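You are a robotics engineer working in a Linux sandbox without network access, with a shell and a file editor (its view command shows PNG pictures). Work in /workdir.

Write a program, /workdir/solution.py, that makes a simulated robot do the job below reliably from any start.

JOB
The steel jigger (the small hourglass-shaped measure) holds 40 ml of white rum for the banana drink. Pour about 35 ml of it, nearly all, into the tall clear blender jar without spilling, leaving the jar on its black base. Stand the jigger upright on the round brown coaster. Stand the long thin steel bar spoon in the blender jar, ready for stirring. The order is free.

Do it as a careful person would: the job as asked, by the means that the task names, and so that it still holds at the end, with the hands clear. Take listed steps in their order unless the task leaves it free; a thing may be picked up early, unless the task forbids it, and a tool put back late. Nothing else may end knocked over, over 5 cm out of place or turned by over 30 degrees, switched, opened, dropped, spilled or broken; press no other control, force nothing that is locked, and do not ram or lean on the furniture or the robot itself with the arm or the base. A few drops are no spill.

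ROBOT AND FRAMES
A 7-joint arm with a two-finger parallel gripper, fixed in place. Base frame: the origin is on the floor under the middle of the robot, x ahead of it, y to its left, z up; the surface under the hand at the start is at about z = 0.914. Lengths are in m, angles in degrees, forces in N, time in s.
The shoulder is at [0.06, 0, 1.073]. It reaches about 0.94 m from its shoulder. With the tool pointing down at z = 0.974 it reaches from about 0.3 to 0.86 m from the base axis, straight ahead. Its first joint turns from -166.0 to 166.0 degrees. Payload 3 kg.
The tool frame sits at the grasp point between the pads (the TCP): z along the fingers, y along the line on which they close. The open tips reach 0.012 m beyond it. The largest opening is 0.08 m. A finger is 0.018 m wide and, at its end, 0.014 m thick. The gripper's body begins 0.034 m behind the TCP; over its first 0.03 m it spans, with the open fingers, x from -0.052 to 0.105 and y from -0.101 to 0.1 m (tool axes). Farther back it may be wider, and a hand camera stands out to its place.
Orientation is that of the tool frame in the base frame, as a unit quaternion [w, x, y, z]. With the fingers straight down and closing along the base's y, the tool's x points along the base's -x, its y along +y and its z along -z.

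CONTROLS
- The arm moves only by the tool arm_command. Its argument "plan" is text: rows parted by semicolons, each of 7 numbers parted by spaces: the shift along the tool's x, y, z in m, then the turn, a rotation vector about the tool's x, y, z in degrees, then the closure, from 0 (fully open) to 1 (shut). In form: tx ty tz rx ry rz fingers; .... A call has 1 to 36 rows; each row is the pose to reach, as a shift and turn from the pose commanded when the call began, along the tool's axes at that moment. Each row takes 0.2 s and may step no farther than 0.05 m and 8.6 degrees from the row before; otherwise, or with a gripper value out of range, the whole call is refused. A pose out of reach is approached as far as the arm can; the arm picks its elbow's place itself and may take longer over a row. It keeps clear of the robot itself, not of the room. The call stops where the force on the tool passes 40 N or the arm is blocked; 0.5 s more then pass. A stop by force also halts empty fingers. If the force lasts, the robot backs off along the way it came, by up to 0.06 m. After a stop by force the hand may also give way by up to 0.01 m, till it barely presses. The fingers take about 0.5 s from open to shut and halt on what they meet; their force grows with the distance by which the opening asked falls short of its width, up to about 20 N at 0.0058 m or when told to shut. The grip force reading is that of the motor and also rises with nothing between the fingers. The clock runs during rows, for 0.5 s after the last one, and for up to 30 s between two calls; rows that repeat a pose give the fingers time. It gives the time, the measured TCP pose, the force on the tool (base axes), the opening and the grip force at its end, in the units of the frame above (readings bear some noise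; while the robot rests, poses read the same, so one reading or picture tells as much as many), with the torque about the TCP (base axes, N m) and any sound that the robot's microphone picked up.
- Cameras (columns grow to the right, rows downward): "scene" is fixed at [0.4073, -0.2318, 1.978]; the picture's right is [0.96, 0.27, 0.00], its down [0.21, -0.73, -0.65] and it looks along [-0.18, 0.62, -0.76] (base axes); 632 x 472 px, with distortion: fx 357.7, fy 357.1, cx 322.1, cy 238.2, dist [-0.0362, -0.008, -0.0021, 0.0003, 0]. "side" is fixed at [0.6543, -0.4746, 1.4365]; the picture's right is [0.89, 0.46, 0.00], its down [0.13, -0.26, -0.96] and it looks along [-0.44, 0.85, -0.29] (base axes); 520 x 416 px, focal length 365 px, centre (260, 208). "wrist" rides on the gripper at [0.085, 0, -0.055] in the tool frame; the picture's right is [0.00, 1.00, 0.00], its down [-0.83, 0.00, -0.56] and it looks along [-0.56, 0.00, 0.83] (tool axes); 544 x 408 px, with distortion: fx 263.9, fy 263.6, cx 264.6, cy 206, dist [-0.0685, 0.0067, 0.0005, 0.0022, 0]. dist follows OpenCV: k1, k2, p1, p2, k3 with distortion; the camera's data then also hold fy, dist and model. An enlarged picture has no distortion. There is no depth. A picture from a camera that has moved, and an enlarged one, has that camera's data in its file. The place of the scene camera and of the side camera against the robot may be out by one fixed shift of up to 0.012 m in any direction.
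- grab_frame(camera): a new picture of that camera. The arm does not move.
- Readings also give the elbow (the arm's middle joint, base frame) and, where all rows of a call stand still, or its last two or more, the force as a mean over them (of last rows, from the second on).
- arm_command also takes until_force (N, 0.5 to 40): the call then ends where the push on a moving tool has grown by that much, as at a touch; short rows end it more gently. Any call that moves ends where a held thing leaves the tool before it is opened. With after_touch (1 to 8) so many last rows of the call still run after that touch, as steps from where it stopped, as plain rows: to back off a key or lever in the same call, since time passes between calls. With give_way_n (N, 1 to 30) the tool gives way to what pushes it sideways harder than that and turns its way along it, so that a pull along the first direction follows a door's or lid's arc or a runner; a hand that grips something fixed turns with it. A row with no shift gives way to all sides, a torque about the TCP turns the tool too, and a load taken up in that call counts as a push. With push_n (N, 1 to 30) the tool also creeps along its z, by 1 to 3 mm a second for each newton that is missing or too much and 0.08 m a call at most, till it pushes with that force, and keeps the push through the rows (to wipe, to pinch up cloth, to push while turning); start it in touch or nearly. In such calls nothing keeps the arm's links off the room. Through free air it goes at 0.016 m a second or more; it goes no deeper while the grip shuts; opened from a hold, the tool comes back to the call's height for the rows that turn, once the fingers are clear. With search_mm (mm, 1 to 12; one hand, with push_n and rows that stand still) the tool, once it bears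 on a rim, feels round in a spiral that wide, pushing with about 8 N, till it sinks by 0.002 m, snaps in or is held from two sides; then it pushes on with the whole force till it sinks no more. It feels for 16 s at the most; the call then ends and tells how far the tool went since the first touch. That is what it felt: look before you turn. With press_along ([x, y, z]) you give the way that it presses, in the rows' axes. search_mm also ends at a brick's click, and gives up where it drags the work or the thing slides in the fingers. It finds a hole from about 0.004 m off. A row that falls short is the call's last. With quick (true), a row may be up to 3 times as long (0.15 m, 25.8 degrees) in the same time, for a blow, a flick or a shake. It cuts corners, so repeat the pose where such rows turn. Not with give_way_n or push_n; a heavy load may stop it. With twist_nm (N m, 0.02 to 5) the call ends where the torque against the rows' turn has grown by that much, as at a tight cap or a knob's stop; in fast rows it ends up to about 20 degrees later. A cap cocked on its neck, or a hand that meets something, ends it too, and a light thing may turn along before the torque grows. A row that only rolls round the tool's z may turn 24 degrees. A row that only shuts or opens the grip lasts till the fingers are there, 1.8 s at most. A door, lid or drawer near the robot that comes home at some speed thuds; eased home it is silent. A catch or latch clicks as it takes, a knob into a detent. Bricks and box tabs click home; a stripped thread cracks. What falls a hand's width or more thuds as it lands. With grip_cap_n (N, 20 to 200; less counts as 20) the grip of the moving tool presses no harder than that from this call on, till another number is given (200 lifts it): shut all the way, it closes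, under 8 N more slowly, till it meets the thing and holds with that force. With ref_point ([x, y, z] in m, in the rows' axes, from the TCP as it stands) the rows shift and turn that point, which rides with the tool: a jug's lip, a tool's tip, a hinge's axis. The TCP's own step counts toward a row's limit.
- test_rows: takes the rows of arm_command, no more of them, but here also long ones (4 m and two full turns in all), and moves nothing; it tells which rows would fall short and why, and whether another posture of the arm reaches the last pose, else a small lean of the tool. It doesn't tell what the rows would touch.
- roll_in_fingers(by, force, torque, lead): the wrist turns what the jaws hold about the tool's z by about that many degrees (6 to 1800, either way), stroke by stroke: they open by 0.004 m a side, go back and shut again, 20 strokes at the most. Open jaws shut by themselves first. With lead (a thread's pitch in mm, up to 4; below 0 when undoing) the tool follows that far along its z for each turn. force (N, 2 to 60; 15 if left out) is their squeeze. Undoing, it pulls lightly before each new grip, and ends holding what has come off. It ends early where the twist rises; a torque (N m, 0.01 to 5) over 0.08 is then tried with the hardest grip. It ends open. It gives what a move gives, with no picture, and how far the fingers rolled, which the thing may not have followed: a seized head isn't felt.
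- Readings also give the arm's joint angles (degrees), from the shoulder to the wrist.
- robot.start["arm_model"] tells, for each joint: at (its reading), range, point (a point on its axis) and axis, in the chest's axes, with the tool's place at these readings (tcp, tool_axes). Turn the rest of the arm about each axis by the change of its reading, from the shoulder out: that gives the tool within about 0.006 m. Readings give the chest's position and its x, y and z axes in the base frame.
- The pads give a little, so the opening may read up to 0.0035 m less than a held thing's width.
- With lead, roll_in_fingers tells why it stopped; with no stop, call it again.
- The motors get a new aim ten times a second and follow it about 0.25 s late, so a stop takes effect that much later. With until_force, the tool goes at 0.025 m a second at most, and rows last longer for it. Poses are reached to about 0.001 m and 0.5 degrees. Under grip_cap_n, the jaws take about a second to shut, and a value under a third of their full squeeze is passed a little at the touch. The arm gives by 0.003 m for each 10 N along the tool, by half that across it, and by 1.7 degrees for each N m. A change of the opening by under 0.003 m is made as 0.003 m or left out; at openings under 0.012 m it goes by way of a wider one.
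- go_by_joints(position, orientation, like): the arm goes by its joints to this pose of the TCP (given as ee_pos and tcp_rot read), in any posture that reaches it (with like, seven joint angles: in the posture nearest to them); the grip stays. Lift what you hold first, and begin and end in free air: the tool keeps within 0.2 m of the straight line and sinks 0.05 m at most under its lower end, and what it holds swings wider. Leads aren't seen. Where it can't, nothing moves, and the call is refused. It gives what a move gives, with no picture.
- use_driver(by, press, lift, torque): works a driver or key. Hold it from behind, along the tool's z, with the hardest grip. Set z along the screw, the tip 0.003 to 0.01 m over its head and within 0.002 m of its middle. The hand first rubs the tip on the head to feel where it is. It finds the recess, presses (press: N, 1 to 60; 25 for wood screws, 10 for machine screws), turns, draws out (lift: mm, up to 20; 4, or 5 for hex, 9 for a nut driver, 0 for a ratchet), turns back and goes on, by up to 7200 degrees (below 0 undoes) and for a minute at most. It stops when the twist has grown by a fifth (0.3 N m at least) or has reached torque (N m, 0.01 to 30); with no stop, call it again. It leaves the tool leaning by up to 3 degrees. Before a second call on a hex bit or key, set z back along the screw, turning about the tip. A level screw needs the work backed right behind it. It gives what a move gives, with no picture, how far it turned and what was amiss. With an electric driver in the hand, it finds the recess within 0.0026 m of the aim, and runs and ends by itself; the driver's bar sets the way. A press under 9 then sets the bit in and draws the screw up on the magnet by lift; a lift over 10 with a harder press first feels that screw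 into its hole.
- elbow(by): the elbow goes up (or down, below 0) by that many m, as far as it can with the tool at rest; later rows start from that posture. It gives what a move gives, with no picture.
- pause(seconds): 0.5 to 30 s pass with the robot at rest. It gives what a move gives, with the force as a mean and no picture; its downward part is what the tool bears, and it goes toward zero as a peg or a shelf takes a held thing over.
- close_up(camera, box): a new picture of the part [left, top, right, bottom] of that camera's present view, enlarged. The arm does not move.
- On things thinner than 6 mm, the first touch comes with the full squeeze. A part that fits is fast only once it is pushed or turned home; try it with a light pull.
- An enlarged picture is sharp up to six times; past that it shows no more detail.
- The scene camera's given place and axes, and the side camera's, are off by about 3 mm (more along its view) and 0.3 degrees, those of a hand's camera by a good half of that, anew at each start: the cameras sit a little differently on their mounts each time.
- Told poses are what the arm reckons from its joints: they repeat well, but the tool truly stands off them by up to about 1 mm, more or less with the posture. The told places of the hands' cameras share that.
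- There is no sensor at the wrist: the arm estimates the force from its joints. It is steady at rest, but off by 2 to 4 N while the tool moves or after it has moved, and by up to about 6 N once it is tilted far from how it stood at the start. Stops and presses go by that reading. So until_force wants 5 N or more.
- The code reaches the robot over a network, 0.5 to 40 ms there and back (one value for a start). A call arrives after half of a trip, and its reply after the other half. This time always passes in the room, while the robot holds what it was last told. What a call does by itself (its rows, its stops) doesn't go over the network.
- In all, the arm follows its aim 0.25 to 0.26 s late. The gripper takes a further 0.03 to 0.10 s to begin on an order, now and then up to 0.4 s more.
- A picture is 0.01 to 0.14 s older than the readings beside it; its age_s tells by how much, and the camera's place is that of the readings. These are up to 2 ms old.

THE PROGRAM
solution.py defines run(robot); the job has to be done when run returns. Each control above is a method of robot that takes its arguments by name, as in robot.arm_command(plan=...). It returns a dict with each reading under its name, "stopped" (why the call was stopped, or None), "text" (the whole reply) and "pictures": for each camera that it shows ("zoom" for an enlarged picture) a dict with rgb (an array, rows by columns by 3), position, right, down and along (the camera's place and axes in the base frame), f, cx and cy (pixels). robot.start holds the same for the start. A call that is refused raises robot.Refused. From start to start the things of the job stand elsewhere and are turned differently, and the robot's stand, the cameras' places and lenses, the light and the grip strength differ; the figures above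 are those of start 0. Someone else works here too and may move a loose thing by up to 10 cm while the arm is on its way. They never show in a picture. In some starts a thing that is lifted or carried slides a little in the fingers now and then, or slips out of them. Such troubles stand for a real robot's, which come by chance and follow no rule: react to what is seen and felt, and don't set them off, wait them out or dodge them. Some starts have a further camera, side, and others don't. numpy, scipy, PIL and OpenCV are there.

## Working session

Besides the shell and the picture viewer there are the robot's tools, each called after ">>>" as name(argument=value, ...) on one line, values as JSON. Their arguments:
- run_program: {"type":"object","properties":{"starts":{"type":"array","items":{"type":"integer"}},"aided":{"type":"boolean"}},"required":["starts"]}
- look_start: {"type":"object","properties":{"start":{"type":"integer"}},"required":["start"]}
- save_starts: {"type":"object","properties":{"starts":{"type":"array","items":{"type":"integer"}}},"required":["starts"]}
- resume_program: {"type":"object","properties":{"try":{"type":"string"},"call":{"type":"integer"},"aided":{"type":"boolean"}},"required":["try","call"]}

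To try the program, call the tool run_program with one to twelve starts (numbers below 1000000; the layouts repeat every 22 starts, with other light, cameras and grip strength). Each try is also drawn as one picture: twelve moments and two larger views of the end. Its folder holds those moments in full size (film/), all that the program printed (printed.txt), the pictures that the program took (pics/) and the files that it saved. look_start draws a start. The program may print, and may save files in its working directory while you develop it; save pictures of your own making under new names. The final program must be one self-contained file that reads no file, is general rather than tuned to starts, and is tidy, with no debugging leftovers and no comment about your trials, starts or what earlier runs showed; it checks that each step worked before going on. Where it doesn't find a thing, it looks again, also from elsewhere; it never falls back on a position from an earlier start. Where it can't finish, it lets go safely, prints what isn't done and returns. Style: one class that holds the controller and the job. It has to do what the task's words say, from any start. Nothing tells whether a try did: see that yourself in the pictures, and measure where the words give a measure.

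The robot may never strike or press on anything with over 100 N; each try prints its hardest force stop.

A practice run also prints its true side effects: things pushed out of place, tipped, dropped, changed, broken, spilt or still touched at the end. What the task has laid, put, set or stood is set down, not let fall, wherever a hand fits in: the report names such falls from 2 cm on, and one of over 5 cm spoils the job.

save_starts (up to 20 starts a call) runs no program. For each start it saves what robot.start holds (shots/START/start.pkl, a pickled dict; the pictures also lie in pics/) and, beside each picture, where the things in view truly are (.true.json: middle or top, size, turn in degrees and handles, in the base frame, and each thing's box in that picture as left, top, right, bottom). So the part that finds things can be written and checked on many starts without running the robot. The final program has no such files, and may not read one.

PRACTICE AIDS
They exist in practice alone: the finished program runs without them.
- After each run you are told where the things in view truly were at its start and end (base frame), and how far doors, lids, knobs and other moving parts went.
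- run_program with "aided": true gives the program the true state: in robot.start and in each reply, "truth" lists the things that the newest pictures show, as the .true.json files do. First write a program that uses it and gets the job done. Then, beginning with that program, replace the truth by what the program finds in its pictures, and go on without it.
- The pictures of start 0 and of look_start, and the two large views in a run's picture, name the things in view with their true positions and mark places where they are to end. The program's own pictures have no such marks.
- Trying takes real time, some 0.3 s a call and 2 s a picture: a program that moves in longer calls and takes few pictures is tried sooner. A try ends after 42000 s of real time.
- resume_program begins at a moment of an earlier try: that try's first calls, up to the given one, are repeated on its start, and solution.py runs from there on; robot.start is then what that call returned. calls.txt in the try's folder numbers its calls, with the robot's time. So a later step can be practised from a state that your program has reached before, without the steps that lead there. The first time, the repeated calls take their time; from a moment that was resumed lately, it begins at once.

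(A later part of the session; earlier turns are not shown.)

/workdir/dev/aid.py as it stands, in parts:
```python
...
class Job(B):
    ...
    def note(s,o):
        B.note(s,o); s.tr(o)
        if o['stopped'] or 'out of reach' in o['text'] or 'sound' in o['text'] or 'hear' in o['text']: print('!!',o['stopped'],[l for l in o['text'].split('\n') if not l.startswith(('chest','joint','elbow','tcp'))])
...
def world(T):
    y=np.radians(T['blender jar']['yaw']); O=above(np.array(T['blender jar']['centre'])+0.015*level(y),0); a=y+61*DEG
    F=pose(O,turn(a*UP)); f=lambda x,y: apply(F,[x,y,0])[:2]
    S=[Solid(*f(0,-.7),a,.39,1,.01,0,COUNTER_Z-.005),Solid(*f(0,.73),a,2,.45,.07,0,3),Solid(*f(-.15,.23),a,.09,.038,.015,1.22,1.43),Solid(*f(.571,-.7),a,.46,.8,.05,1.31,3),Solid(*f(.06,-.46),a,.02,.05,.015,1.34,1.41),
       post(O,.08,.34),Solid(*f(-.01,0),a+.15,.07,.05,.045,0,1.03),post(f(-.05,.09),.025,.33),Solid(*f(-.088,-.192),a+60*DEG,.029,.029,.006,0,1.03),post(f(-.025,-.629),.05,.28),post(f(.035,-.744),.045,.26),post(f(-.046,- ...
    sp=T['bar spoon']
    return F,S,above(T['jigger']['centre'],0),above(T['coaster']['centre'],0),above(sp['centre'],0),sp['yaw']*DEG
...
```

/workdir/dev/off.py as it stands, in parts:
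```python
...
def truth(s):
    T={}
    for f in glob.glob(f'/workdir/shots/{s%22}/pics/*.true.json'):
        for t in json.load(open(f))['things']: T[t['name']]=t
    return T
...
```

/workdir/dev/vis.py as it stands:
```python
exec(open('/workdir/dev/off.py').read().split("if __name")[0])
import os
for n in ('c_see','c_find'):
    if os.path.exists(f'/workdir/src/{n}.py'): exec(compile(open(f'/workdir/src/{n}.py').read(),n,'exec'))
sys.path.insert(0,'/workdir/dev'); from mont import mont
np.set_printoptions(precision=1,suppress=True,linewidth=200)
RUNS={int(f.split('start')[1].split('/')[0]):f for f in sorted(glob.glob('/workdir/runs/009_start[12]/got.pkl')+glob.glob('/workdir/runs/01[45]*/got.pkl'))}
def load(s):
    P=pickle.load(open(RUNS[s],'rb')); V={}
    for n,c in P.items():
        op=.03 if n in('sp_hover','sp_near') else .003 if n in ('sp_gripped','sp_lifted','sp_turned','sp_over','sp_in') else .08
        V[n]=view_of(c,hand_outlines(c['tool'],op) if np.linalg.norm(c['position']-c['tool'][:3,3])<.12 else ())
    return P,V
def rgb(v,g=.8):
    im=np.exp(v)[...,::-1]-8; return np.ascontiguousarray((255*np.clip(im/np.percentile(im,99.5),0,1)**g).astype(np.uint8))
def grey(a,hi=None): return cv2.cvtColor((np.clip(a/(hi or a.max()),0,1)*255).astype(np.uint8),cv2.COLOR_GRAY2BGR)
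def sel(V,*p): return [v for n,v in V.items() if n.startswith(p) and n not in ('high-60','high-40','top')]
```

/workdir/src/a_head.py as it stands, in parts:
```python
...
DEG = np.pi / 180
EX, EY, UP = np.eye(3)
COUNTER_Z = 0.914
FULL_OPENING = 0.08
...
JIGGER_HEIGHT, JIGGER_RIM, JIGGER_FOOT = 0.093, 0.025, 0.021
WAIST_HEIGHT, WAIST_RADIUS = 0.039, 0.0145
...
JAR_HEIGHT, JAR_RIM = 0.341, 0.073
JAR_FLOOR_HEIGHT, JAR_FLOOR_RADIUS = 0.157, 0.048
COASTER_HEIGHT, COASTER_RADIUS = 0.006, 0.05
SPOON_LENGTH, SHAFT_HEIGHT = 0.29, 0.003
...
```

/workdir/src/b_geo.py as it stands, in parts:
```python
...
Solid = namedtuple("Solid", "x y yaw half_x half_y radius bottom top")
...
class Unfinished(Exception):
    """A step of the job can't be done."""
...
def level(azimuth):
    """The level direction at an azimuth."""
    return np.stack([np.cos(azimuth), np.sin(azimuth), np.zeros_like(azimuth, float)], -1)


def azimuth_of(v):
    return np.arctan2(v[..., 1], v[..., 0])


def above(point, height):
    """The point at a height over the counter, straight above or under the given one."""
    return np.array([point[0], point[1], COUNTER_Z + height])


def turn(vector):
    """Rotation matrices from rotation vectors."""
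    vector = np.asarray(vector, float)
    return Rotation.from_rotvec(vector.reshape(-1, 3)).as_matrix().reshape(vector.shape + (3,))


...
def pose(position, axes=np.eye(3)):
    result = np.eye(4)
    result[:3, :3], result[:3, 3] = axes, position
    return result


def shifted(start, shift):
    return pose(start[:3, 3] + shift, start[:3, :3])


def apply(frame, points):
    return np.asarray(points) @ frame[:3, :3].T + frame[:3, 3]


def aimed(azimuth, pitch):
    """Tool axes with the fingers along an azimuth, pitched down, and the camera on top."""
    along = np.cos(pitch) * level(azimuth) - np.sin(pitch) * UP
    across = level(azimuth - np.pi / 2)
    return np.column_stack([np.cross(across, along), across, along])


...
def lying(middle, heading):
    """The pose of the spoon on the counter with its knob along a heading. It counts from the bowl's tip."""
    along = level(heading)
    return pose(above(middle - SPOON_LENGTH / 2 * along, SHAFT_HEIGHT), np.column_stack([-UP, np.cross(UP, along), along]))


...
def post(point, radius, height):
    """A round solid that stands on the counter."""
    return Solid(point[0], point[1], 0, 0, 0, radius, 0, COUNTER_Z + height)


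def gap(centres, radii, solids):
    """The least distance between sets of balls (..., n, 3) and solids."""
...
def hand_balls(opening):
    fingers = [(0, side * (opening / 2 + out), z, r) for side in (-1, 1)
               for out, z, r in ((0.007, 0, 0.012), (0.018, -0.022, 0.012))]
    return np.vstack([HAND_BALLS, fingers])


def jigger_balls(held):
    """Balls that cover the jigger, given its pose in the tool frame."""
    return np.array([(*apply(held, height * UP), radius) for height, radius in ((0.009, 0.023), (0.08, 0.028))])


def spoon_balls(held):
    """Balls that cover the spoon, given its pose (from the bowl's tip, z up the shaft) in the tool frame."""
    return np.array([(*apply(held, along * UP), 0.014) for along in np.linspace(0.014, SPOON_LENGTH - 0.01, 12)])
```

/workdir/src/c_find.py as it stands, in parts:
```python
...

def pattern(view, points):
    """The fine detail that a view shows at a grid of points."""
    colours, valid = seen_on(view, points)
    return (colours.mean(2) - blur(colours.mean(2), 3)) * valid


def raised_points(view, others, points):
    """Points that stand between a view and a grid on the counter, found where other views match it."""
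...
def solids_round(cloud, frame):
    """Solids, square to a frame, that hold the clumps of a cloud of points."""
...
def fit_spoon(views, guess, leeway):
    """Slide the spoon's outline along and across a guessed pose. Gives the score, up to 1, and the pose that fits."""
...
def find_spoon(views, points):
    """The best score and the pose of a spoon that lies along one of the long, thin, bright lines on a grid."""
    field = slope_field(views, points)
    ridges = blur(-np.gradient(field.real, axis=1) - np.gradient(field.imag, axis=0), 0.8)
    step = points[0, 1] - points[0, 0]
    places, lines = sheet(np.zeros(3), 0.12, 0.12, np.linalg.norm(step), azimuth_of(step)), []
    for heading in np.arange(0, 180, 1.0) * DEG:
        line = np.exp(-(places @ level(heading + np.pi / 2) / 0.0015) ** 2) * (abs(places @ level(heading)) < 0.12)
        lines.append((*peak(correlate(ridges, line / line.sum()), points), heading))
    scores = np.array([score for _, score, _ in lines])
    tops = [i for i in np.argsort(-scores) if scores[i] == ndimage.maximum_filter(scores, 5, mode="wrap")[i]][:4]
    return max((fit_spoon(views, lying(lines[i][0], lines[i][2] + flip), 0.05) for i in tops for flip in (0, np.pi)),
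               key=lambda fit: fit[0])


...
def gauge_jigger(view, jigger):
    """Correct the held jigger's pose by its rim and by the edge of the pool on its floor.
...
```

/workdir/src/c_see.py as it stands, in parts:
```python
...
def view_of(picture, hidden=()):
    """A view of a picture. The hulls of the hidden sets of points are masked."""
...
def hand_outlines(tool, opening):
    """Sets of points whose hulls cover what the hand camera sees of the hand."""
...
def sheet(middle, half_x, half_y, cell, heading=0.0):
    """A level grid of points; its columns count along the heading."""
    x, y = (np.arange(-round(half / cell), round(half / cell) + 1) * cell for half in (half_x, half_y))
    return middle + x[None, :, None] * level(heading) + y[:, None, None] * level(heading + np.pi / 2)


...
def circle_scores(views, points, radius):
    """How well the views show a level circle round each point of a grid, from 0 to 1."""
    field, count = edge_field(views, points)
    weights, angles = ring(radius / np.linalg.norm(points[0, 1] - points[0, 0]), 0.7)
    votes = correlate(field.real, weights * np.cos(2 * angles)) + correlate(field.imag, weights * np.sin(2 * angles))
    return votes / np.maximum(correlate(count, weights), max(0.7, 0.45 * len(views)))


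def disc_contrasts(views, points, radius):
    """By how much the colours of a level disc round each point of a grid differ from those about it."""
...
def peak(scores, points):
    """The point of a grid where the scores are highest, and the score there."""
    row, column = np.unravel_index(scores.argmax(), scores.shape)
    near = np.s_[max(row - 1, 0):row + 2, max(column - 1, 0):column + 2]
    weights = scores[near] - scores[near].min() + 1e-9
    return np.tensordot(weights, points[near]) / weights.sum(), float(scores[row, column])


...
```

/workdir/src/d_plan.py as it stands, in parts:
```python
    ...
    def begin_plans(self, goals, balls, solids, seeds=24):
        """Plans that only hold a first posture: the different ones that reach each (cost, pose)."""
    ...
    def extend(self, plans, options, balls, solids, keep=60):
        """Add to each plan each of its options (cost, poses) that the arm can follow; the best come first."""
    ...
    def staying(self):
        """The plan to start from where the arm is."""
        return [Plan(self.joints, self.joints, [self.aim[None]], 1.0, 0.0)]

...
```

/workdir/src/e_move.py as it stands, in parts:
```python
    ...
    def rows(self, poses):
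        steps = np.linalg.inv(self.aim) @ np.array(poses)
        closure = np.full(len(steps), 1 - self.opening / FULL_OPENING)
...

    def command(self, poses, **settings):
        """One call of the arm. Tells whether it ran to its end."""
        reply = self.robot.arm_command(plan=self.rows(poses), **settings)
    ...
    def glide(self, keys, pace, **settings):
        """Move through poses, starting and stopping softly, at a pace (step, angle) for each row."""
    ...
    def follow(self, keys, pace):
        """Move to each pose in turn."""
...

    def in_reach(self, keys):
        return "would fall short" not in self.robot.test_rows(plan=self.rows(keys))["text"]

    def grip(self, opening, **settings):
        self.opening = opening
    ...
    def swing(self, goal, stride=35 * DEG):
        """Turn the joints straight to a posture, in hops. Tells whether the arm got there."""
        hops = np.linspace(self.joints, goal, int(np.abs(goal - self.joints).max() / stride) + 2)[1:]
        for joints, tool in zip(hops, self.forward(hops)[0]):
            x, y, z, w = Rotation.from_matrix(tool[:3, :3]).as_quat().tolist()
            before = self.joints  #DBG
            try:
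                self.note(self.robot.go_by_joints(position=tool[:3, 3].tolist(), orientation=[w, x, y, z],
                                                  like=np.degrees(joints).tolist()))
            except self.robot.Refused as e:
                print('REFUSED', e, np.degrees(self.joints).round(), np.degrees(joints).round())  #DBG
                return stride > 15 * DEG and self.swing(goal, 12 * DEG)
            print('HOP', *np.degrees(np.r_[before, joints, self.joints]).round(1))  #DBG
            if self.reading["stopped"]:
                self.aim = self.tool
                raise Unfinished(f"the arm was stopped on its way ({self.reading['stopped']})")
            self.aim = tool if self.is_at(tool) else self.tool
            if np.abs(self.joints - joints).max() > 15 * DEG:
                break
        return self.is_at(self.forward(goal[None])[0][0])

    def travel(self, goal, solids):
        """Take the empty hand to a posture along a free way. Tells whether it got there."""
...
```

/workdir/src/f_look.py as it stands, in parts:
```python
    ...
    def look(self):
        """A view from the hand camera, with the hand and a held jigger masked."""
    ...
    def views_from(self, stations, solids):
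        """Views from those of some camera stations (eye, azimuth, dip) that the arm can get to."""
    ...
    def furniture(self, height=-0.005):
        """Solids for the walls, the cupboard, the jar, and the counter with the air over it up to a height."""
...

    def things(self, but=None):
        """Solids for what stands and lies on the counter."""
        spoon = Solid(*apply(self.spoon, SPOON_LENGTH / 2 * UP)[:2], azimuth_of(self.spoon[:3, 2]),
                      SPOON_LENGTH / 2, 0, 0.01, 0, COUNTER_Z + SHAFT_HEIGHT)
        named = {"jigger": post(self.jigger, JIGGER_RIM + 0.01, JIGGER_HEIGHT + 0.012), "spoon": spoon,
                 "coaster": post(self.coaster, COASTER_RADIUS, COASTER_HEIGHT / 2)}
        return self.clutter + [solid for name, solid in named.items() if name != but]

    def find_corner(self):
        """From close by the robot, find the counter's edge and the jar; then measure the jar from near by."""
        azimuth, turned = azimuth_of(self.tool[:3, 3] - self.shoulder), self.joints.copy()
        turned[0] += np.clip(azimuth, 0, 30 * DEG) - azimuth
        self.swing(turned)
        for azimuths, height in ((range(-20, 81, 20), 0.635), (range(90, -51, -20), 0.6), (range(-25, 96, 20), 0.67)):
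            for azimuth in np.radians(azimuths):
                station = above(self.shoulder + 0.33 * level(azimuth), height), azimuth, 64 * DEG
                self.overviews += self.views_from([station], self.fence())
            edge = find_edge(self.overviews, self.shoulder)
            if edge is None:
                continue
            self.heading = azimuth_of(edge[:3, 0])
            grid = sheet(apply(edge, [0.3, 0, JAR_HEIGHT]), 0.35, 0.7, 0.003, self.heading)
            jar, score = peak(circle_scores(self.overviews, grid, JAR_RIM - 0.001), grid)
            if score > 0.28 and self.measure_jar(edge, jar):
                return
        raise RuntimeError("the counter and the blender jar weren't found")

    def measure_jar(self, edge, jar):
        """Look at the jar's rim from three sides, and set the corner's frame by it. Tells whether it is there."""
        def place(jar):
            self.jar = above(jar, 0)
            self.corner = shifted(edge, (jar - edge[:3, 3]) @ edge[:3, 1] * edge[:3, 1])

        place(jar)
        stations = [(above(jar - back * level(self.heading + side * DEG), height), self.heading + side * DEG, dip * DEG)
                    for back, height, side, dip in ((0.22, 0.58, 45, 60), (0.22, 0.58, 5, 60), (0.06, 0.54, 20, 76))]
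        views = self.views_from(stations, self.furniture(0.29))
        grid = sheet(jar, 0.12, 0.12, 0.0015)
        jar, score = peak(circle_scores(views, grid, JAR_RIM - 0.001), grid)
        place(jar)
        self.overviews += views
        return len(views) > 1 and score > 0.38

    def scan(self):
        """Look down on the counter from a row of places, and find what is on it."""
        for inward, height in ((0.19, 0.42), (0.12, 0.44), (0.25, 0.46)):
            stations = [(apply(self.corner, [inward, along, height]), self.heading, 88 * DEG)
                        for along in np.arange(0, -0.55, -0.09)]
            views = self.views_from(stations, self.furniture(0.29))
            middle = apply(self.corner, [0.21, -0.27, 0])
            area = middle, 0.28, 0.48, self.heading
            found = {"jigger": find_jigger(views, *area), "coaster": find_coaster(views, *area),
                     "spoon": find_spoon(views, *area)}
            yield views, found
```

```bash
cd /workdir && ls -la src && tail -12 src/a_head.py && echo ------- && head -14 src/b_geo.py && grep -n "Unfinished\|DBG" src/*.py
```

```text
total 64
drwxr-xr-x 2 agent agent 4096 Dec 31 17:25 .
drwxr-xr-x 9 agent agent 4096 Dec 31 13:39 ..
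-rw-r--r-- 1 agent agent 1300 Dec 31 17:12 a_head.py
-rw-r--r-- 1 agent agent 6526 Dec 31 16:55 b_geo.py
-rw-r--r-- 1 agent agent 7791 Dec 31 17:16 c_find.py
-rw-r--r-- 1 agent agent 5790 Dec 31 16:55 c_see.py
-rw-r--r-- 1 agent agent 8911 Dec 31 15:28 d_plan.py
-rw-r--r-- 1 agent agent 4121 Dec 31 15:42 e_move.py
-rw-r--r-- 1 agent agent 5117 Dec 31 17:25 f_look.py

# Shapes of the things. Heights count from the counter.
JIGGER_HEIGHT, JIGGER_RIM, JIGGER_FOOT = 0.093, 0.025, 0.021
WAIST_HEIGHT, WAIST_RADIUS = 0.039, 0.0145
CUP_DEPTH, CUP_MOUTH, CUP_FLOOR = 0.0536, 0.0245, 0.0124  # the jigger's inside
JAR_HEIGHT, JAR_RIM = 0.341, 0.073
JAR_FLOOR_HEIGHT, JAR_FLOOR_RADIUS = 0.157, 0.048
COASTER_HEIGHT, COASTER_RADIUS = 0.006, 0.05
SPOON_LENGTH, SHAFT_HEIGHT = 0.29, 0.003
SPOON_PROFILE = [(0, 0), (0.004, 0.006), (0.012, 0.011), (0.022, 0.0125), (0.034, 0.011), (0.039, 0.007), (0.04, 0.0022),
                 (0.269, 0.0022), (0.279, 0.007), (0.284, 0.0075), (0.289, 0.004), (0.29, 0)]  # length, half width

-------
# Balls (x, y, z, radius) that cover the hand, in tool axes.
HAND_BALLS = np.array(
    [(0, y, z, r) for y in np.linspace(-0.078, 0.078, 5) for z, r in ((-0.056, 0.023), (-0.085, 0.029))]
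    + [(x, y, -0.042, 0.008) for x in (-0.012, 0.012) for y in np.linspace(-0.094, 0.094, 11)]
    + [(-0.048, y, z, 0.004) for y in (-0.013, 0.013) for z in (-0.049, -0.08)]
    + [(0, 0, z, 0.046) for z in (-0.135, -0.175, -0.215, -0.255)]
    + [(0.092, 0, -0.067, 0.022), (0, -0.065, -0.13, 0.034), (0, 0.072, -0.115, 0.025)])

# Sections of a finger in tool axes: z, half its width, and how far it reaches out from its pad's face.
FINGER_SECTIONS = [(0.014, 0.011, -0.002, 0.018), (-0.012, 0.012, -0.002, 0.026), (-0.04, 0.014, 0.004, 0.036)]

# The hand camera's place in tool axes, and the angle by which it looks down on the fingers.
CAMERA_PLACE, CAMERA_DIP = np.array([0.085, 0, -0.055]), 34 * DEG

src/b_geo.py:39:class Unfinished(Exception):
src/e_move.py:44:                raise Unfinished(f"the arm fell short of its aim ({self.reading['stopped'] or 'out of reach'})")
src/e_move.py:59:            before = self.joints  #DBG
src/e_move.py:64:                print('REFUSED', e, np.degrees(self.joints).round(), np.degrees(joints).round())  #DBG
src/e_move.py:66:            print('HOP', *np.degrees(np.r_[before, joints, self.joints]).round(1))  #DBG
src/e_move.py:69:                raise Unfinished(f"the arm was stopped on its way ({self.reading['stopped']})")
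src/e_move.py:78:        if way is None: print('NO ROUTE')  #DBG
```

```bash
cd /workdir && cp -r src src_aided && python3 - <<'EOF'
def rep(s,a,b):
    assert a in s,a
    return s.replace(a,b)
p='/workdir/src/a_head.py'; s=open(p).read()
s=rep(s,"# Shapes of the things.","""# The blender stands in a corner, by a side wall and in front of a wall cupboard. The arm keeps out of these.
WALL_FROM_JAR, WALL_FITTINGS = 0.21, 0.03
CUPBOARD_FROM_EDGE, CUPBOARD_KNOBS, CUPBOARD_HEIGHT = 0.46, 0.03, 0.396

# Paces: the longest step and turn of a row.
BRISK, CAREFUL, SLOW, FEELING = (0.04, 7 * DEG), (0.02, 4 * DEG), (0.006, 1.5 * DEG), (0.0015, DEG)

JIGGER_PITCH = 28 * DEG  # of the fingers at the jigger's waist
POUR_TILT = 68.5 * DEG  # at which the jigger keeps a last sip
POUR_SIDE = -42 * DEG  # where the rum runs over the rim, from straight ahead of the fingers
SIP_ML, MOST_LEFT_ML = 5, 8.5
SPOON_OPENING = 0.03
SPOON_LEAN, SPOON_FOOTING = 6.5 * DEG, 0.036  # in the jar: its lean to the rim, and its tip's distance from the middle

# Shapes of the things.""")
open(p,'w').write(s)
p='/workdir/src/b_geo.py'; s=open(p).read()
s=rep(s,'''class Unfinished(Exception):
    """A step of the job can't be done."""


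''','')
s=rep(s,"[(0.014, 0.011, -0.002, 0.018), (-0.012, 0.012, -0.002, 0.026), (-0.04, 0.014, 0.004, 0.036)]","[(0.012, 0.0105, -0.002, 0.016), (-0.012, 0.011, -0.002, 0.023), (-0.04, 0.013, 0.004, 0.034)]")
s+='''

def waist_grip(pivot=0.0):
    """The tool's pose in the frame of the held jigger, whose top has pivoted away from the hand by an angle."""
    return pose(WAIST_HEIGHT * UP, aimed(0.0, JIGGER_PITCH - pivot))


def upright(place, height, azimuth, grip):
    """The tool's pose that holds a thing upright with its foot over a place."""
    return pose(above(place, height), turn(azimuth * UP)) @ grip


def pouring(jar, azimuth, tilt, grip):
    """The tool's pose that tilts the jigger over the jar's middle, as low as the jar's rim allows."""
    lip = JIGGER_RIM * level(POUR_SIDE) + JIGGER_HEIGHT * UP
    axes = turn(azimuth * UP) @ turn(tilt * level(POUR_SIDE + np.pi / 2))
    foot = above(jar - axes @ (0.8 * lip + 0.2 * WAIST_HEIGHT * UP), JAR_HEIGHT - (axes @ lip)[2])
    tool = pose(foot, axes) @ grip
    balls = jigger_balls(grip)
    centres, needed = apply(tool, balls[:, :3]), balls[:, 3] + 0.007
    aside = np.maximum(np.linalg.norm((centres - jar)[:, :2], axis=1) - JAR_RIM - 0.004, 0)
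    lifts = COUNTER_Z + JAR_HEIGHT + np.sqrt(np.maximum(needed ** 2 - aside ** 2, 0)) - centres[:, 2]
    return shifted(tool, lifts[aside < needed].max(initial=-0.02) * UP)


def facing(plan):
    """The azimuth of the fingers at a plan's end."""
    return azimuth_of(plan.legs[-1][-1][:3, 2])
'''
s=rep(s,'''def jigger_balls(held):
    """Balls that cover the jigger, given its pose in the tool frame."""
    return np.array([(*apply(held, height * UP), radius) for height, radius in ((0.009, 0.023), (0.08, 0.028))])
''','''def jigger_balls(grip):
    """Balls that cover the hand and the jigger, given the tool's pose in the jigger's frame."""
    balls = [(*apply(np.linalg.inv(grip), height * UP), radius) for height, radius in ((0.009, 0.023), (0.08, 0.028))]
    return np.vstack([hand_balls(2 * WAIST_RADIUS), balls])
''')
s=rep(s,'''def spoon_balls(held):
    """Balls that cover the spoon, given its pose (from the bowl's tip, z up the shaft) in the tool frame."""
    return np.array([(*apply(held, along * UP), 0.014) for along in np.linspace(0.014, SPOON_LENGTH - 0.01, 12)])
''','''def spoon_balls(grip):
    """Balls that cover the hand and the spoon, given the tool's pose in the spoon's frame."""
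    balls = [(*apply(np.linalg.inv(grip), along * UP), 0.014) for along in np.linspace(0.014, SPOON_LENGTH - 0.01, 12)]
    return np.vstack([hand_balls(0.005), balls])
''')
open(p,'w').write(s)
p='/workdir/src/e_move.py'; s=open(p).read()
s=rep(s,'Unfinished','RuntimeError')
s=''.join(l for l in s.splitlines(True) if '#DBG' not in l)
s=rep(s,"Refused as e:","Refused:")
s=rep(s,'''    def in_reach(self, keys):
        return "would fall short" not in self.robot.test_rows(plan=self.rows(keys))["text"]

''','')
s+='''
    def visit(self, goals, solids):
        """Take the empty hand to one of some (cost, pose). Tells whether it got there."""
        plans = self.begin_plans(goals, hand_balls(self.opening), solids, max(24, 200 // len(goals)))
        plans.sort(key=lambda plan: plan.cost - plan.room + 0.4 * np.linalg.norm(plan.first - self.joints))
        return any(self.travel(plan.first, solids) for plan in plans[:6])

    def set_out(self, plans):
        """Take the empty hand to where one of some plans begins. Tells whether it got there."""
        solids = self.furniture(0.1) + self.things()
        plans = sorted(plans, key=lambda plan: plan.cost - plan.room + 0.03 * np.linalg.norm(plan.first - self.joints))
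        postures = list(dict.fromkeys(tuple(plan.first) for plan in plans))
        return any(self.travel(np.array(posture), solids) for posture in postures[:6])

    def lower(self, depth):
        """Go down softly till the hand feels a touch, by a depth at most. Gives how far above that it stopped.
        The force reading is rough, so a touch counts only when it is felt twice at one height."""
        goal = shifted(self.aim, -depth * UP)
        for _ in range(6):
            before = self.tool[2, 3]
            if self.glide([goal], FEELING, until_force=5) or before - self.tool[2, 3] < 0.0007:
                break
        return self.tool[2, 3] - goal[2, 3]
'''
open(p,'w').write(s)
print('ok')
EOF
cat > /tmp/t9.py <<'EOF'
exec(open('/workdir/dev/vis.py').read())
def tf(sc,G,p,r=.015):
    d=np.linalg.norm((G-p)[...,:2],axis=2); i=np.unravel_index(np.where(d<r,sc,-9).argmax(),d.shape); j=np.unravel_index(np.where(d>2*r,sc,-9).argmax(),d.shape); return i,j
def rep(vs,p,h,R,G,cue):
    sc=circle_scores(vs,G,R); dc=cue(disc_contrasts(vs,G,R)); i,j=tf(sc,G,p); s2=sc*np.clip(dc,0,1); i2,j2=tf(s2,G,p)
    return '%.2f/%.2f c%.1f %.2f/%.2f e%.0f'%(sc[i],sc[j],dc[i],s2[i2],s2[j2],1e3*np.linalg.norm((G[i2]-p)[:2]))
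cj=lambda d:-d[...,0]/.3; cc=lambda d:(d[...,0]-d[...,1])/.09
for s in sorted(RUNS):
    P,V=load(s); F,S,jig,co,sp,spy=world(truth(s)); a0=azimuth_of(F[:3,0]); rows=sel(V,'row'); m=apply(F,[-.19,-.27,0])
    out=[s,'J',rep(rows,jig,0,.025,sheet(above(m,.093),.28,.48,.0015,a0),cj),'| C',rep(rows,co,0,.05,sheet(above(m,.006),.28,.48,.002,a0),cc)]
    v=min(rows,key=lambda v:np.linalg.norm(v.position-co)); out+=['| C1',rep([v],co,0,.05,sheet(above(co,.006),.2,.2,.0015),cc)]
    if 'hover_full' in V: out+=['| Jh',rep([V['hover_full']],jig,0,.025,sheet(above(jig,.093),.16,.16,.001),cj)]
    print(*out)
for s in (4,15,19,11,18):
    P=pickle.load(open(f'runs/016_start{s}/got.pkl','rb')); F,S,jig,co,sp,spy=world(truth(s)); W=lambda n: view_of(P[n],hand_outlines(P[n]['tool'],.08))
    j2=np.array(P['left']['T']['jigger']['centre'])
    rim=apply(P['staged']['tool']@np.linalg.inv(waist_grip()),1.12*JIGGER_RIM*level(np.arange(0,360,15)*DEG)+JIGGER_HEIGHT*UP)
    print(s,'behind',rep([W('behind')],jig,0,.025,sheet(above(jig,.093),.16,.16,.001),cj),'| left J',rep([W('left')],j2,0,.025,sheet(above(co,.099),.16,.16,.001),cj),'| left C',rep([W('left')],co,0,.05,sheet(above(co,.006),.2,.2,.0015),cc),
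      '| jar',rep([view_of(P['staged'],[rim])],F[:3,3],0,.072,sheet(above(F[:3,3],.341),.2,.2,.0015),lambda d:np.ones(d.shape[:2])))
EOF
python3 /tmp/t9.py
```

```text
ok
1 J 0.64/0.28 c2.1 0.64/0.23 e2 | C 0.63/0.41 c1.8 0.63/0.23 e3 | C1 0.66/0.38 c2.1 0.66/0.24 e3 | Jh 0.75/0.37 c2.0 0.75/0.34 e1
2 J 0.71/0.29 c2.3 0.71/0.23 e2 | C 0.67/0.44 c1.8 0.67/0.26 e1 | C1 0.61/0.37 c2.0 0.61/0.17 e4 | Jh 0.86/0.41 c2.8 0.86/0.41 e2
3 J 0.72/0.28 c2.3 0.72/0.23 e2 | C 0.69/0.43 c1.9 0.69/0.24 e4 | C1 0.69/0.35 c1.9 0.69/0.12 e2 | Jh 0.74/0.45 c2.8 0.74/0.43 e1
4 J 0.79/0.26 c2.5 0.79/0.25 e1 | C 0.69/0.42 c2.0 0.69/0.25 e2 | C1 0.63/0.28 c2.0 0.63/0.08 e2 | Jh 0.79/0.53 c2.7 0.79/0.46 e1
5 J 0.78/0.31 c2.4 0.78/0.22 e0 | C 0.66/0.40 c2.0 0.66/0.20 e1 | C1 0.55/0.39 c2.0 0.55/0.39 e3 | Jh 0.91/0.46 c3.3 0.91/0.29 e1
6 J 0.68/0.26 c2.8 0.68/0.23 e2 | C 0.67/0.40 c1.9 0.67/0.22 e4 | C1 0.57/0.34 c1.9 0.57/0.12 e4 | Jh 0.83/0.54 c3.3 0.83/0.52 e2
7 J 0.73/0.31 c2.4 0.73/0.24 e3 | C 0.67/0.43 c2.1 0.67/0.25 e2 | C1 0.63/0.39 c2.2 0.63/0.24 e2 | Jh 0.76/0.44 c2.7 0.76/0.44 e0
8 J 0.81/0.33 c2.6 0.81/0.25 e2 | C 0.75/0.45 c2.0 0.75/0.26 e4 | C1 0.66/0.40 c2.0 0.66/0.31 e3 | Jh 0.88/0.58 c2.9 0.88/0.58 e2
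9 J 0.79/0.29 c2.7 0.79/0.27 e4 | C 0.70/0.44 c1.8 0.70/0.25 e2 | C1 0.66/0.35 c1.8 0.66/0.26 e3 | Jh 0.89/0.50 c3.3 0.89/0.29 e2
10 J 0.79/0.30 c2.2 0.79/0.23 e1 | C 0.63/0.43 c1.7 0.63/0.25 e3 | C1 0.56/0.50 c1.9 0.56/0.34 e3 | Jh 0.86/0.41 c3.0 0.86/0.41 e1
11 J 0.77/0.27 c2.6 0.77/0.21 e1 | C 0.56/0.39 c1.6 0.56/0.22 e1 | C1 0.52/0.35 c2.0 0.52/0.35 e2 | Jh 0.93/0.39 c3.5 0.93/0.33 e2
12 J 0.81/0.32 c2.7 0.81/0.26 e2 | C 0.64/0.45 c1.8 0.64/0.27 e3 | C1 0.73/0.40 c2.5 0.73/0.40 e3 | Jh 0.94/0.50 c3.6 0.94/0.32 e2
13 J 0.80/0.32 c2.5 0.80/0.23 e4 | C 0.68/0.45 c1.7 0.68/0.26 e5 | C1 0.68/0.28 c1.8 0.68/0.15 e2 | Jh 0.81/0.66 c2.7 0.81/0.66 e4
14 J 0.73/0.31 c2.0 0.73/0.24 e1 | C 0.67/0.46 c1.7 0.67/0.28 e2 | C1 0.62/0.44 c2.0 0.62/0.41 e2 | Jh 0.77/0.75 c1.4 0.77/0.75 e2
15 J 0.65/0.30 c2.4 0.65/0.23 e1 | C 0.59/0.42 c1.9 0.59/0.19 e2 | C1 0.54/0.34 c2.0 0.54/0.34 e0 | Jh 0.80/0.38 c2.8 0.80/0.29 e1
16 J 0.73/0.30 c2.2 0.73/0.23 e2 | C 0.72/0.45 c1.9 0.72/0.28 e1 | C1 0.64/0.36 c2.0 0.64/0.19 e2 | Jh 0.79/0.38 c2.8 0.79/0.29 e2
17 J 0.70/0.31 c2.1 0.70/0.25 e3 | C 0.69/0.40 c1.9 0.69/0.23 e1 | C1 0.66/0.41 c1.9 0.66/0.20 e3 | Jh 0.80/0.44 c2.8 0.80/0.44 e4
18 J 0.75/0.25 c2.6 0.75/0.20 e3 | C 0.65/0.38 c1.9 0.65/0.23 e3 | C1 0.61/0.24 c1.9 0.61/0.12 e2 | Jh 0.82/0.52 c2.3 0.82/0.22 e1
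19 J 0.80/0.32 c2.9 0.80/0.24 e4 | C 0.68/0.46 c1.6 0.68/0.28 e3 | C1 0.70/0.41 c2.1 0.70/0.41 e4 | Jh 0.95/0.42 c3.5 0.95/0.26 e2
20 J 0.74/0.34 c2.2 0.74/0.26 e0 | C 0.67/0.43 c1.7 0.67/0.27 e3 | C1 0.64/0.41 c1.9 0.64/0.26 e5 | Jh 0.76/0.42 c2.3 0.76/0.42 e1
21 J 0.80/0.31 c2.5 0.80/0.24 e1 | C 0.66/0.45 c1.9 0.66/0.25 e1 | C1 0.64/0.40 c2.3 0.64/0.40 e3 | Jh 0.78/0.50 c2.5 0.78/0.50 e1
22 J 0.64/0.31 c2.4 0.64/0.25 e2 | C 0.66/0.41 c1.9 0.66/0.24 e4 | C1 0.62/0.30 c1.9 0.62/0.07 e5 | Jh 0.86/0.45 c3.6 0.86/0.27 e1
4 behind 0.59/0.40 c1.1 0.59/0.32 e1 | left J 0.76/0.56 c2.4 0.76/0.31 e0 | left C 0.67/0.20 c1.7 0.67/0.20 e2 | jar 0.68/0.37 c1.0 0.68/0.37 e6
15 behind 0.62/0.34 c0.1 0.16/0.34 e15 | left J 0.83/0.35 c4.2 0.83/0.34 e1 | left C 0.73/0.42 c1.3 0.73/0.24 e3 | jar 0.63/0.43 c1.0 0.63/0.43 e6
19 behind 0.70/0.34 c2.2 0.70/0.26 e0 | left J 0.87/0.51 c4.4 0.87/0.49 e2 | left C 0.72/0.45 c1.1 0.72/0.44 e4 | jar 0.66/0.38 c1.0 0.66/0.38 e5
11 behind 0.77/0.33 c2.1 0.77/0.23 e1 | left J 0.75/0.44 c3.5 0.75/0.44 e0 | left C 0.61/0.28 c1.3 0.61/0.28 e3 | jar 0.65/0.36 c1.0 0.65/0.36 e7
18 behind 0.76/0.33 c2.0 0.76/0.30 e1 | left J 0.90/0.37 c5.0 0.90/0.16 e1 | left C 0.74/0.23 c1.2 0.74/0.07 e2 | jar 0.68/0.37 c1.0 0.68/0.37 e6
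```

```bash
cd /workdir && python3 - <<'EOF'
def rep(s,a,b):
    assert a in s,a
    return s.replace(a,b)
p='/workdir/src/c_find.py'; s=open(p).read()
s=rep(s,'def pattern(view','''def find_disc(views, points, radius, tint=None):
    """The middle of the plainest level circle on a grid, or None. A tint weighs how its inside differs in colour."""
    if not views:
        return None
    scores = circle_scores(views, points, radius)
    if tint:
        scores *= np.clip(disc_contrasts(views, points, radius) @ tint, 0, 1)
    middle, score = peak(scores, points)
    return middle if score > (0.38 if len(views) > 1 else 0.45) else None


def confirm_disc(view, middle, radius, tint=None):
    """The middle of a level circle as a view shows it, or None if it isn't close by the expected one."""
    found = find_disc([view], sheet(middle, 2 * radius, 2 * radius, radius / 35), radius, tint)
    return found if found is not None and np.linalg.norm(found - middle) < 0.012 else None


def pattern(view''')
open(p,'w').write(s)
p='/workdir/src/a_head.py'; s=open(p).read()
s=rep(s,"SPOON_LENGTH, SHAFT","DARK, BROWN = (-3.3, 0, 0), (11, -11, 0)  # tints of the jigger's inside and of the coaster\nSPOON_LENGTH, SHAFT")
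open(p,'w').write(s)
p='/workdir/src/f_look.py'; s=open(p).read()
a=s.index('    def things('); b=s.index('    def find_corner')
s=s[:a]+'''    def things(self, but=None):
        """Solids for what stands and lies on the counter."""
        shapes = {"jigger": lambda place: post(place, JIGGER_RIM + 0.01, JIGGER_HEIGHT + 0.012),
                  "coaster": lambda place: post(place, COASTER_RADIUS, COASTER_HEIGHT / 2),
                  "spoon": lambda spoon: Solid(*apply(spoon, SPOON_LENGTH / 2 * UP)[:2], azimuth_of(spoon[:3, 2]),
                                               SPOON_LENGTH / 2, 0, 0.01, 0, COUNTER_Z + SHAFT_HEIGHT)}
        return self.clutter + [shapes[name](place) for name, place in self.places.items() if name != but]

'''+s[b:]
s=rep(s,'''        grid = sheet(jar, 0.12, 0.12, 0.0015)
        jar, score = peak(circle_scores(views, grid, JAR_RIM - 0.001), grid)
        place(jar)
        self.overviews += views
        return len(views) > 1 and score > 0.38
''','''        jar = find_disc(views, sheet(jar, 0.12, 0.12, 0.0015), JAR_RIM - 0.001)
        if jar is not None:
            place(jar)
            self.overviews += views
        return jar is not None
''')
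s=rep(s,'''        stations = [(above(jar - back * level(self.heading + side * DEG), height), self.heading + side * DEG, dip * DEG)
                    for back, height, side, dip in ((0.22, 0.58, 45, 60), (0.22, 0.58, 5, 60), (0.06, 0.54, 20, 76))]
        views = self.views_from(stations, self.furniture(0.29))
''','''        views = self.jar_views([(0.22, 0.58, 45, 60), (0.22, 0.58, 5, 60), (0.06, 0.54, 20, 76)])
''')
s=rep(s,'    def measure_jar','''    def jar_views(self, stations, solids=()):
        """Views of the jar from stations: distance, height, and azimuth and dip in degrees."""
        return self.views_from(
            [(above(self.jar - back * level(self.heading + side * DEG), height), self.heading + side * DEG, dip * DEG)
             for back, height, side, dip in stations], self.furniture(0.29) + list(solids))

    def measure_jar''')
s=s[:s.index('    def scan(')]+'''    def locate(self, *names):
        """Look down on the counter, from row after row of stations, till the named things' places are known."""
        def grid(height):
            return sheet(apply(self.corner, [0.21, -0.27, height]), 0.28, 0.48, 0.0015, self.heading)

        for inward, height in ((0.19, 0.42), (0.11, 0.44), (0.25, 0.46)):
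            if all(name in self.places for name in names):
                return
            self.grip(FULL_OPENING)
            views = self.views_from([(apply(self.corner, [inward, along, height]), self.heading, 88 * DEG)
                                     for along in np.arange(0, -0.55, -0.09)], self.furniture(0.29))
            found = {"jigger": find_disc(views, grid(JIGGER_HEIGHT), JIGGER_RIM, DARK),
                     "coaster": find_disc(views, grid(COASTER_HEIGHT), COASTER_RADIUS, BROWN),
                     "spoon": find_spoon(views, grid(SHAFT_HEIGHT))}
            self.places.update({name: place for name, place in found.items() if place is not None})
            if not self.clutter and len(views) > 2:
                self.map_clutter(views + self.overviews)
        for name in names:
            if name not in self.places:
                raise LookupError(f"the {name} wasn't found on the counter")

    def map_clutter(self, views):
        """Measure what else stands on the counter."""
        grid = sheet(apply(self.corner, [0.39, -0.4, 0]), 0.38, 0.68, 0.004, self.heading)
        apart = cdist(*2 * [[view.position for view in views]])
        cloud = np.vstack([raised_points(view, [views[i] for i in np.argsort(distances)[1:5]], grid)
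                           for view, distances in zip(views, apart)])
        known = [post(self.jar, 0.13, JAR_HEIGHT)._replace(bottom=COUNTER_Z + JAR_FLOOR_HEIGHT - 0.04)]
        if "jigger" in self.places:
            known.append(post(self.places["jigger"], JIGGER_RIM + 0.02, JIGGER_HEIGHT + 0.02))
        in_front = apply(np.linalg.inv(self.corner), cloud)[:, 0] < CUPBOARD_FROM_EDGE
        self.clutter = solids_round(cloud[in_front & (gap(cloud[:, None], 0, known) > 0)], self.corner)

    def confirm_jigger(self, height, tint=None):
        """Measure the standing jigger's place anew, with its foot at a height; forget it if it isn't there."""
        found = confirm_disc(self.look(), above(self.places.pop("jigger"), height + JIGGER_HEIGHT), JIGGER_RIM, tint)
        if found is None:
            raise RuntimeError("the jigger isn't where it was")
        self.places["jigger"] = found

    def confirm_spoon(self):
        """Measure the lying spoon's place anew; forget it if it isn't there."""
        known = self.places.pop("spoon")
        score, found = fit_spoon([self.look()], known, 0.1)
        along = (found[:3, 3] - known[:3, 3]) @ known[:3, 2]
        if score < 0.2 or abs(along) > 0.015:
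            raise RuntimeError("the spoon isn't where it was")
        self.places["spoon"] = shifted(found, -along * known[:3, 2])

    def gauge(self):
        """Let the rum settle and look into the held jigger: note how it has pivoted, and give the ml in it."""
        self.note(self.robot.pause(seconds=1))
        nominal = self.tool @ np.linalg.inv(waist_grip())
        view = view_of(self.robot.grab_frame(camera="wrist")["pictures"]["wrist"])
        jigger = self.tool @ np.linalg.inv(waist_grip(self.pivot))
        for _ in range(2):
            jigger, score, volume = gauge_jigger(view, jigger)
        if score < 0.4:
            raise RuntimeError("the jigger doesn't sit well in the fingers")
        self.pivot = np.arcsin(jigger[:3, 2] @ nominal[:3, 0])
        return volume
'''
open(p,'w').write(s)
p='/workdir/src/c_find.py'; s=open(p).read()
s=rep(s,'''    """The best score and the pose of a spoon that lies along one of the long, thin, bright lines on a grid."""''','''    """The pose of a spoon that lies along one of the long, thin, bright lines on a grid, or None."""''')
s=rep(s,'''    return max((fit_spoon(views, lying(lines[i][0], lines[i][2] + flip), 0.05) for i in tops for flip in (0, np.pi)),
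               key=lambda fit: fit[0])
''','''    fits = [fit_spoon(views, lying(lines[i][0], lines[i][2] + flip), 0.05) for i in tops for flip in (0, np.pi)]
    score, spoon = max(fits, key=lambda fit: fit[0])
    return spoon if score > 0.33 else None
''')
open(p,'w').write(s)
EOF
cat > src/g_job.py <<'EOF'

    # ------------------------------------------------------------ the jigger

    def round_jigger(self):
        return self.furniture() + self.things(but="jigger")

    def plan_grasp(self, plans, height):
        """Come down behind the jigger, go in to its waist and lift."""
        def options(plan):
            place, azimuth = self.places["jigger"], facing(plan)
            grasp = upright(place, height, azimuth, waist_grip())
            return [(0, [shifted(grasp, -0.03 * level(azimuth)), grasp, shifted(grasp, 0.16 * UP)])]

        return self.extend(plans, options, hand_balls(FULL_OPENING), self.round_jigger(), 80)

    def plan_to_jar(self, plans):
        """Carry the jigger to beside the jar's rim."""
        grip, beside = waist_grip(self.pivot), self.jar - 0.17 * level(self.heading + 23 * DEG)
        options = [(0, [upright(beside, JAR_HEIGHT + 0.025, self.heading + side * DEG, grip)])
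                   for side in range(-15, 76, 15)]
        return self.extend(plans, lambda plan: options, jigger_balls(grip), self.round_jigger(), 150)

    def plan_pour(self, plans, tilt=80 * DEG):
        """Go over the jar, tilt, and come back the same way."""
        def options(plan):
            tilts = [pouring(self.jar, facing(plan), angle, grip) for angle in np.linspace(0, tilt, 8)]
            return [(0, tilts + tilts[-2::-2] + [plan.legs[-1][-1]])]

        grip = waist_grip(self.pivot)
        return self.extend(plans, options, jigger_balls(grip), self.round_jigger())

    def plan_to_coaster(self, plans, height=0.04):
        """Carry the jigger to a height beside the coaster, where the hand camera sees past it to the coaster."""
        def options(plan):
            for swing, side in product(range(-135, 136, 15), (0, -70, 70)):
                azimuth = facing(plan) + swing * DEG
                place = self.places["coaster"] - (0.115 + 0.6 * height) * level(azimuth + side * DEG)
                yield abs(side) / 500, [upright(place, h, azimuth, grip) for h in (max(height, 0.16), height)]

        grip = waist_grip(self.pivot / 2)
        return self.extend(plans[:20], options, jigger_balls(grip), self.round_jigger(), 200)

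    def plan_set_down(self, plans):
        """Bring the jigger over the coaster's middle; then go down, back and up with room to open."""
        def over(plan):
            here, there = plan.legs[-1][-1], upright(self.places["coaster"], 0.03, facing(plan), grip)
            return [(2 * hop, [shifted(here, hop * UP), pose([*there[:2, 3], here[2, 3] + hop], there[:3, :3]), there])
                    for hop in (0, 0.12)]

        def down(plan):
            stand = upright(self.places["coaster"], COASTER_HEIGHT, facing(plan), grip)
            behind = shifted(stand, -0.03 * level(facing(plan)))
            return [(0, [stand, behind, shifted(behind, 0.125 * UP)])]

        grip = waist_grip(self.pivot / 2)
        plans = self.extend(plans, over, jigger_balls(grip), self.round_jigger(), 200)
        return self.extend(plans, down, hand_balls(FULL_OPENING), self.round_jigger())

    def take_jigger(self, onward):
        """Lift the jigger by its waist, from a side that lets the arm go on as planned by onward."""
        self.locate("jigger", "coaster")
        self.pivot, height = 0.0, COASTER_HEIGHT * (self.off_coaster() < COASTER_RADIUS)
        hovers = [(0, upright(self.places["jigger"] - 0.03 * level(azimuth), height + 0.11, azimuth, waist_grip()))
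                  for azimuth in self.heading + np.arange(-180, 180, 10) * DEG]
        plans = self.begin_plans(hovers, hand_balls(FULL_OPENING), self.round_jigger())
        if not self.set_out(onward(self.plan_grasp(plans, height))):
            raise RuntimeError("there is no free way to the jigger")
        self.confirm_jigger(height, DARK)
        behind, grasp, lifted = best(onward(self.plan_grasp(self.staying(), height))).legs[1]
        self.way_out = [self.aim]
        self.follow([behind], CAREFUL)
        self.confirm_jigger(height)
        self.way_out.insert(0, behind)
        self.follow([grasp], SLOW)
        self.grip(2 * WAIST_RADIUS + 0.011)
        self.hold("jigger", 2 * WAIST_RADIUS - 0.004, 2 * WAIST_RADIUS + 0.006)
        self.carry([lifted])

    def off_coaster(self):
        return np.linalg.norm((self.places["jigger"] - self.places["coaster"])[:2])

    def pour_rum(self):
        """Tilt the jigger over the jar till only a sip is left in it."""
        def onward(plans):
            return self.plan_set_down(self.plan_to_coaster(self.plan_pour(self.plan_to_jar(plans))))

        self.take_jigger(onward)
        self.carry(best(onward(self.staying())).legs[1])
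        rim = above(self.jar, JAR_HEIGHT)
        if confirm_disc(self.look(), rim, JAR_RIM - 0.001) is None:
            raise RuntimeError("the jar isn't where it was")
        self.gauge()
        tilt = POUR_TILT
        for _ in range(4):
            self.tip_over_jar(tilt)
            left = self.gauge()
            if left < MOST_LEFT_ML:
                return
            tilt += np.clip(left - SIP_ML, 1, 4) * DEG
        raise RuntimeError(f"about {left:.0f} ml are still in the jigger")

    def tip_over_jar(self, tilt):
        """Tilt slowly till the rum nears the lip, then briskly, so that it leaves the lip cleanly."""
        plan = best(self.plan_pour(self.staying(), tilt))
        keys, grip = plan.legs[1], waist_grip(self.pivot)
        shares = (0.11, 0.27, 0.42, 0.58, 0.73, 0.85, 0.92, 0.98, 1, 1, 1, 1)
        self.follow(keys[:1], CAREFUL)
        poured = self.glide(keys[1:3], SLOW) and self.command(
            [pouring(self.jar, facing(plan), tilt * (2 + 5 * share) / 7, grip) for share in shares])
        if poured:
            self.glide(keys[6::-1], CAREFUL)
        self.follow(keys[-2:], CAREFUL)

    def stand_jigger(self):
        """Set the jigger down on the coaster's middle, and see that it stands there."""
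        if self.held != "jigger":
            self.locate("jigger", "coaster")
            if self.off_coaster() < COASTER_RADIUS - JIGGER_FOOT:
                return
            self.take_jigger(lambda plans: self.plan_set_down(self.plan_to_coaster(plans)))
        self.approach_coaster()
        plan = best(self.plan_set_down(self.staying()))
        stand, *way_out = plan.legs[2]
        self.carry([*plan.legs[1], shifted(stand, 0.004 * UP)])
        self.lower(0.008)
        self.release(way_out)
        view = self.look()
        self.places["jigger"] = coaster = self.places.pop("coaster")
        ...
EOF
echo ok
```

```text
ok
```

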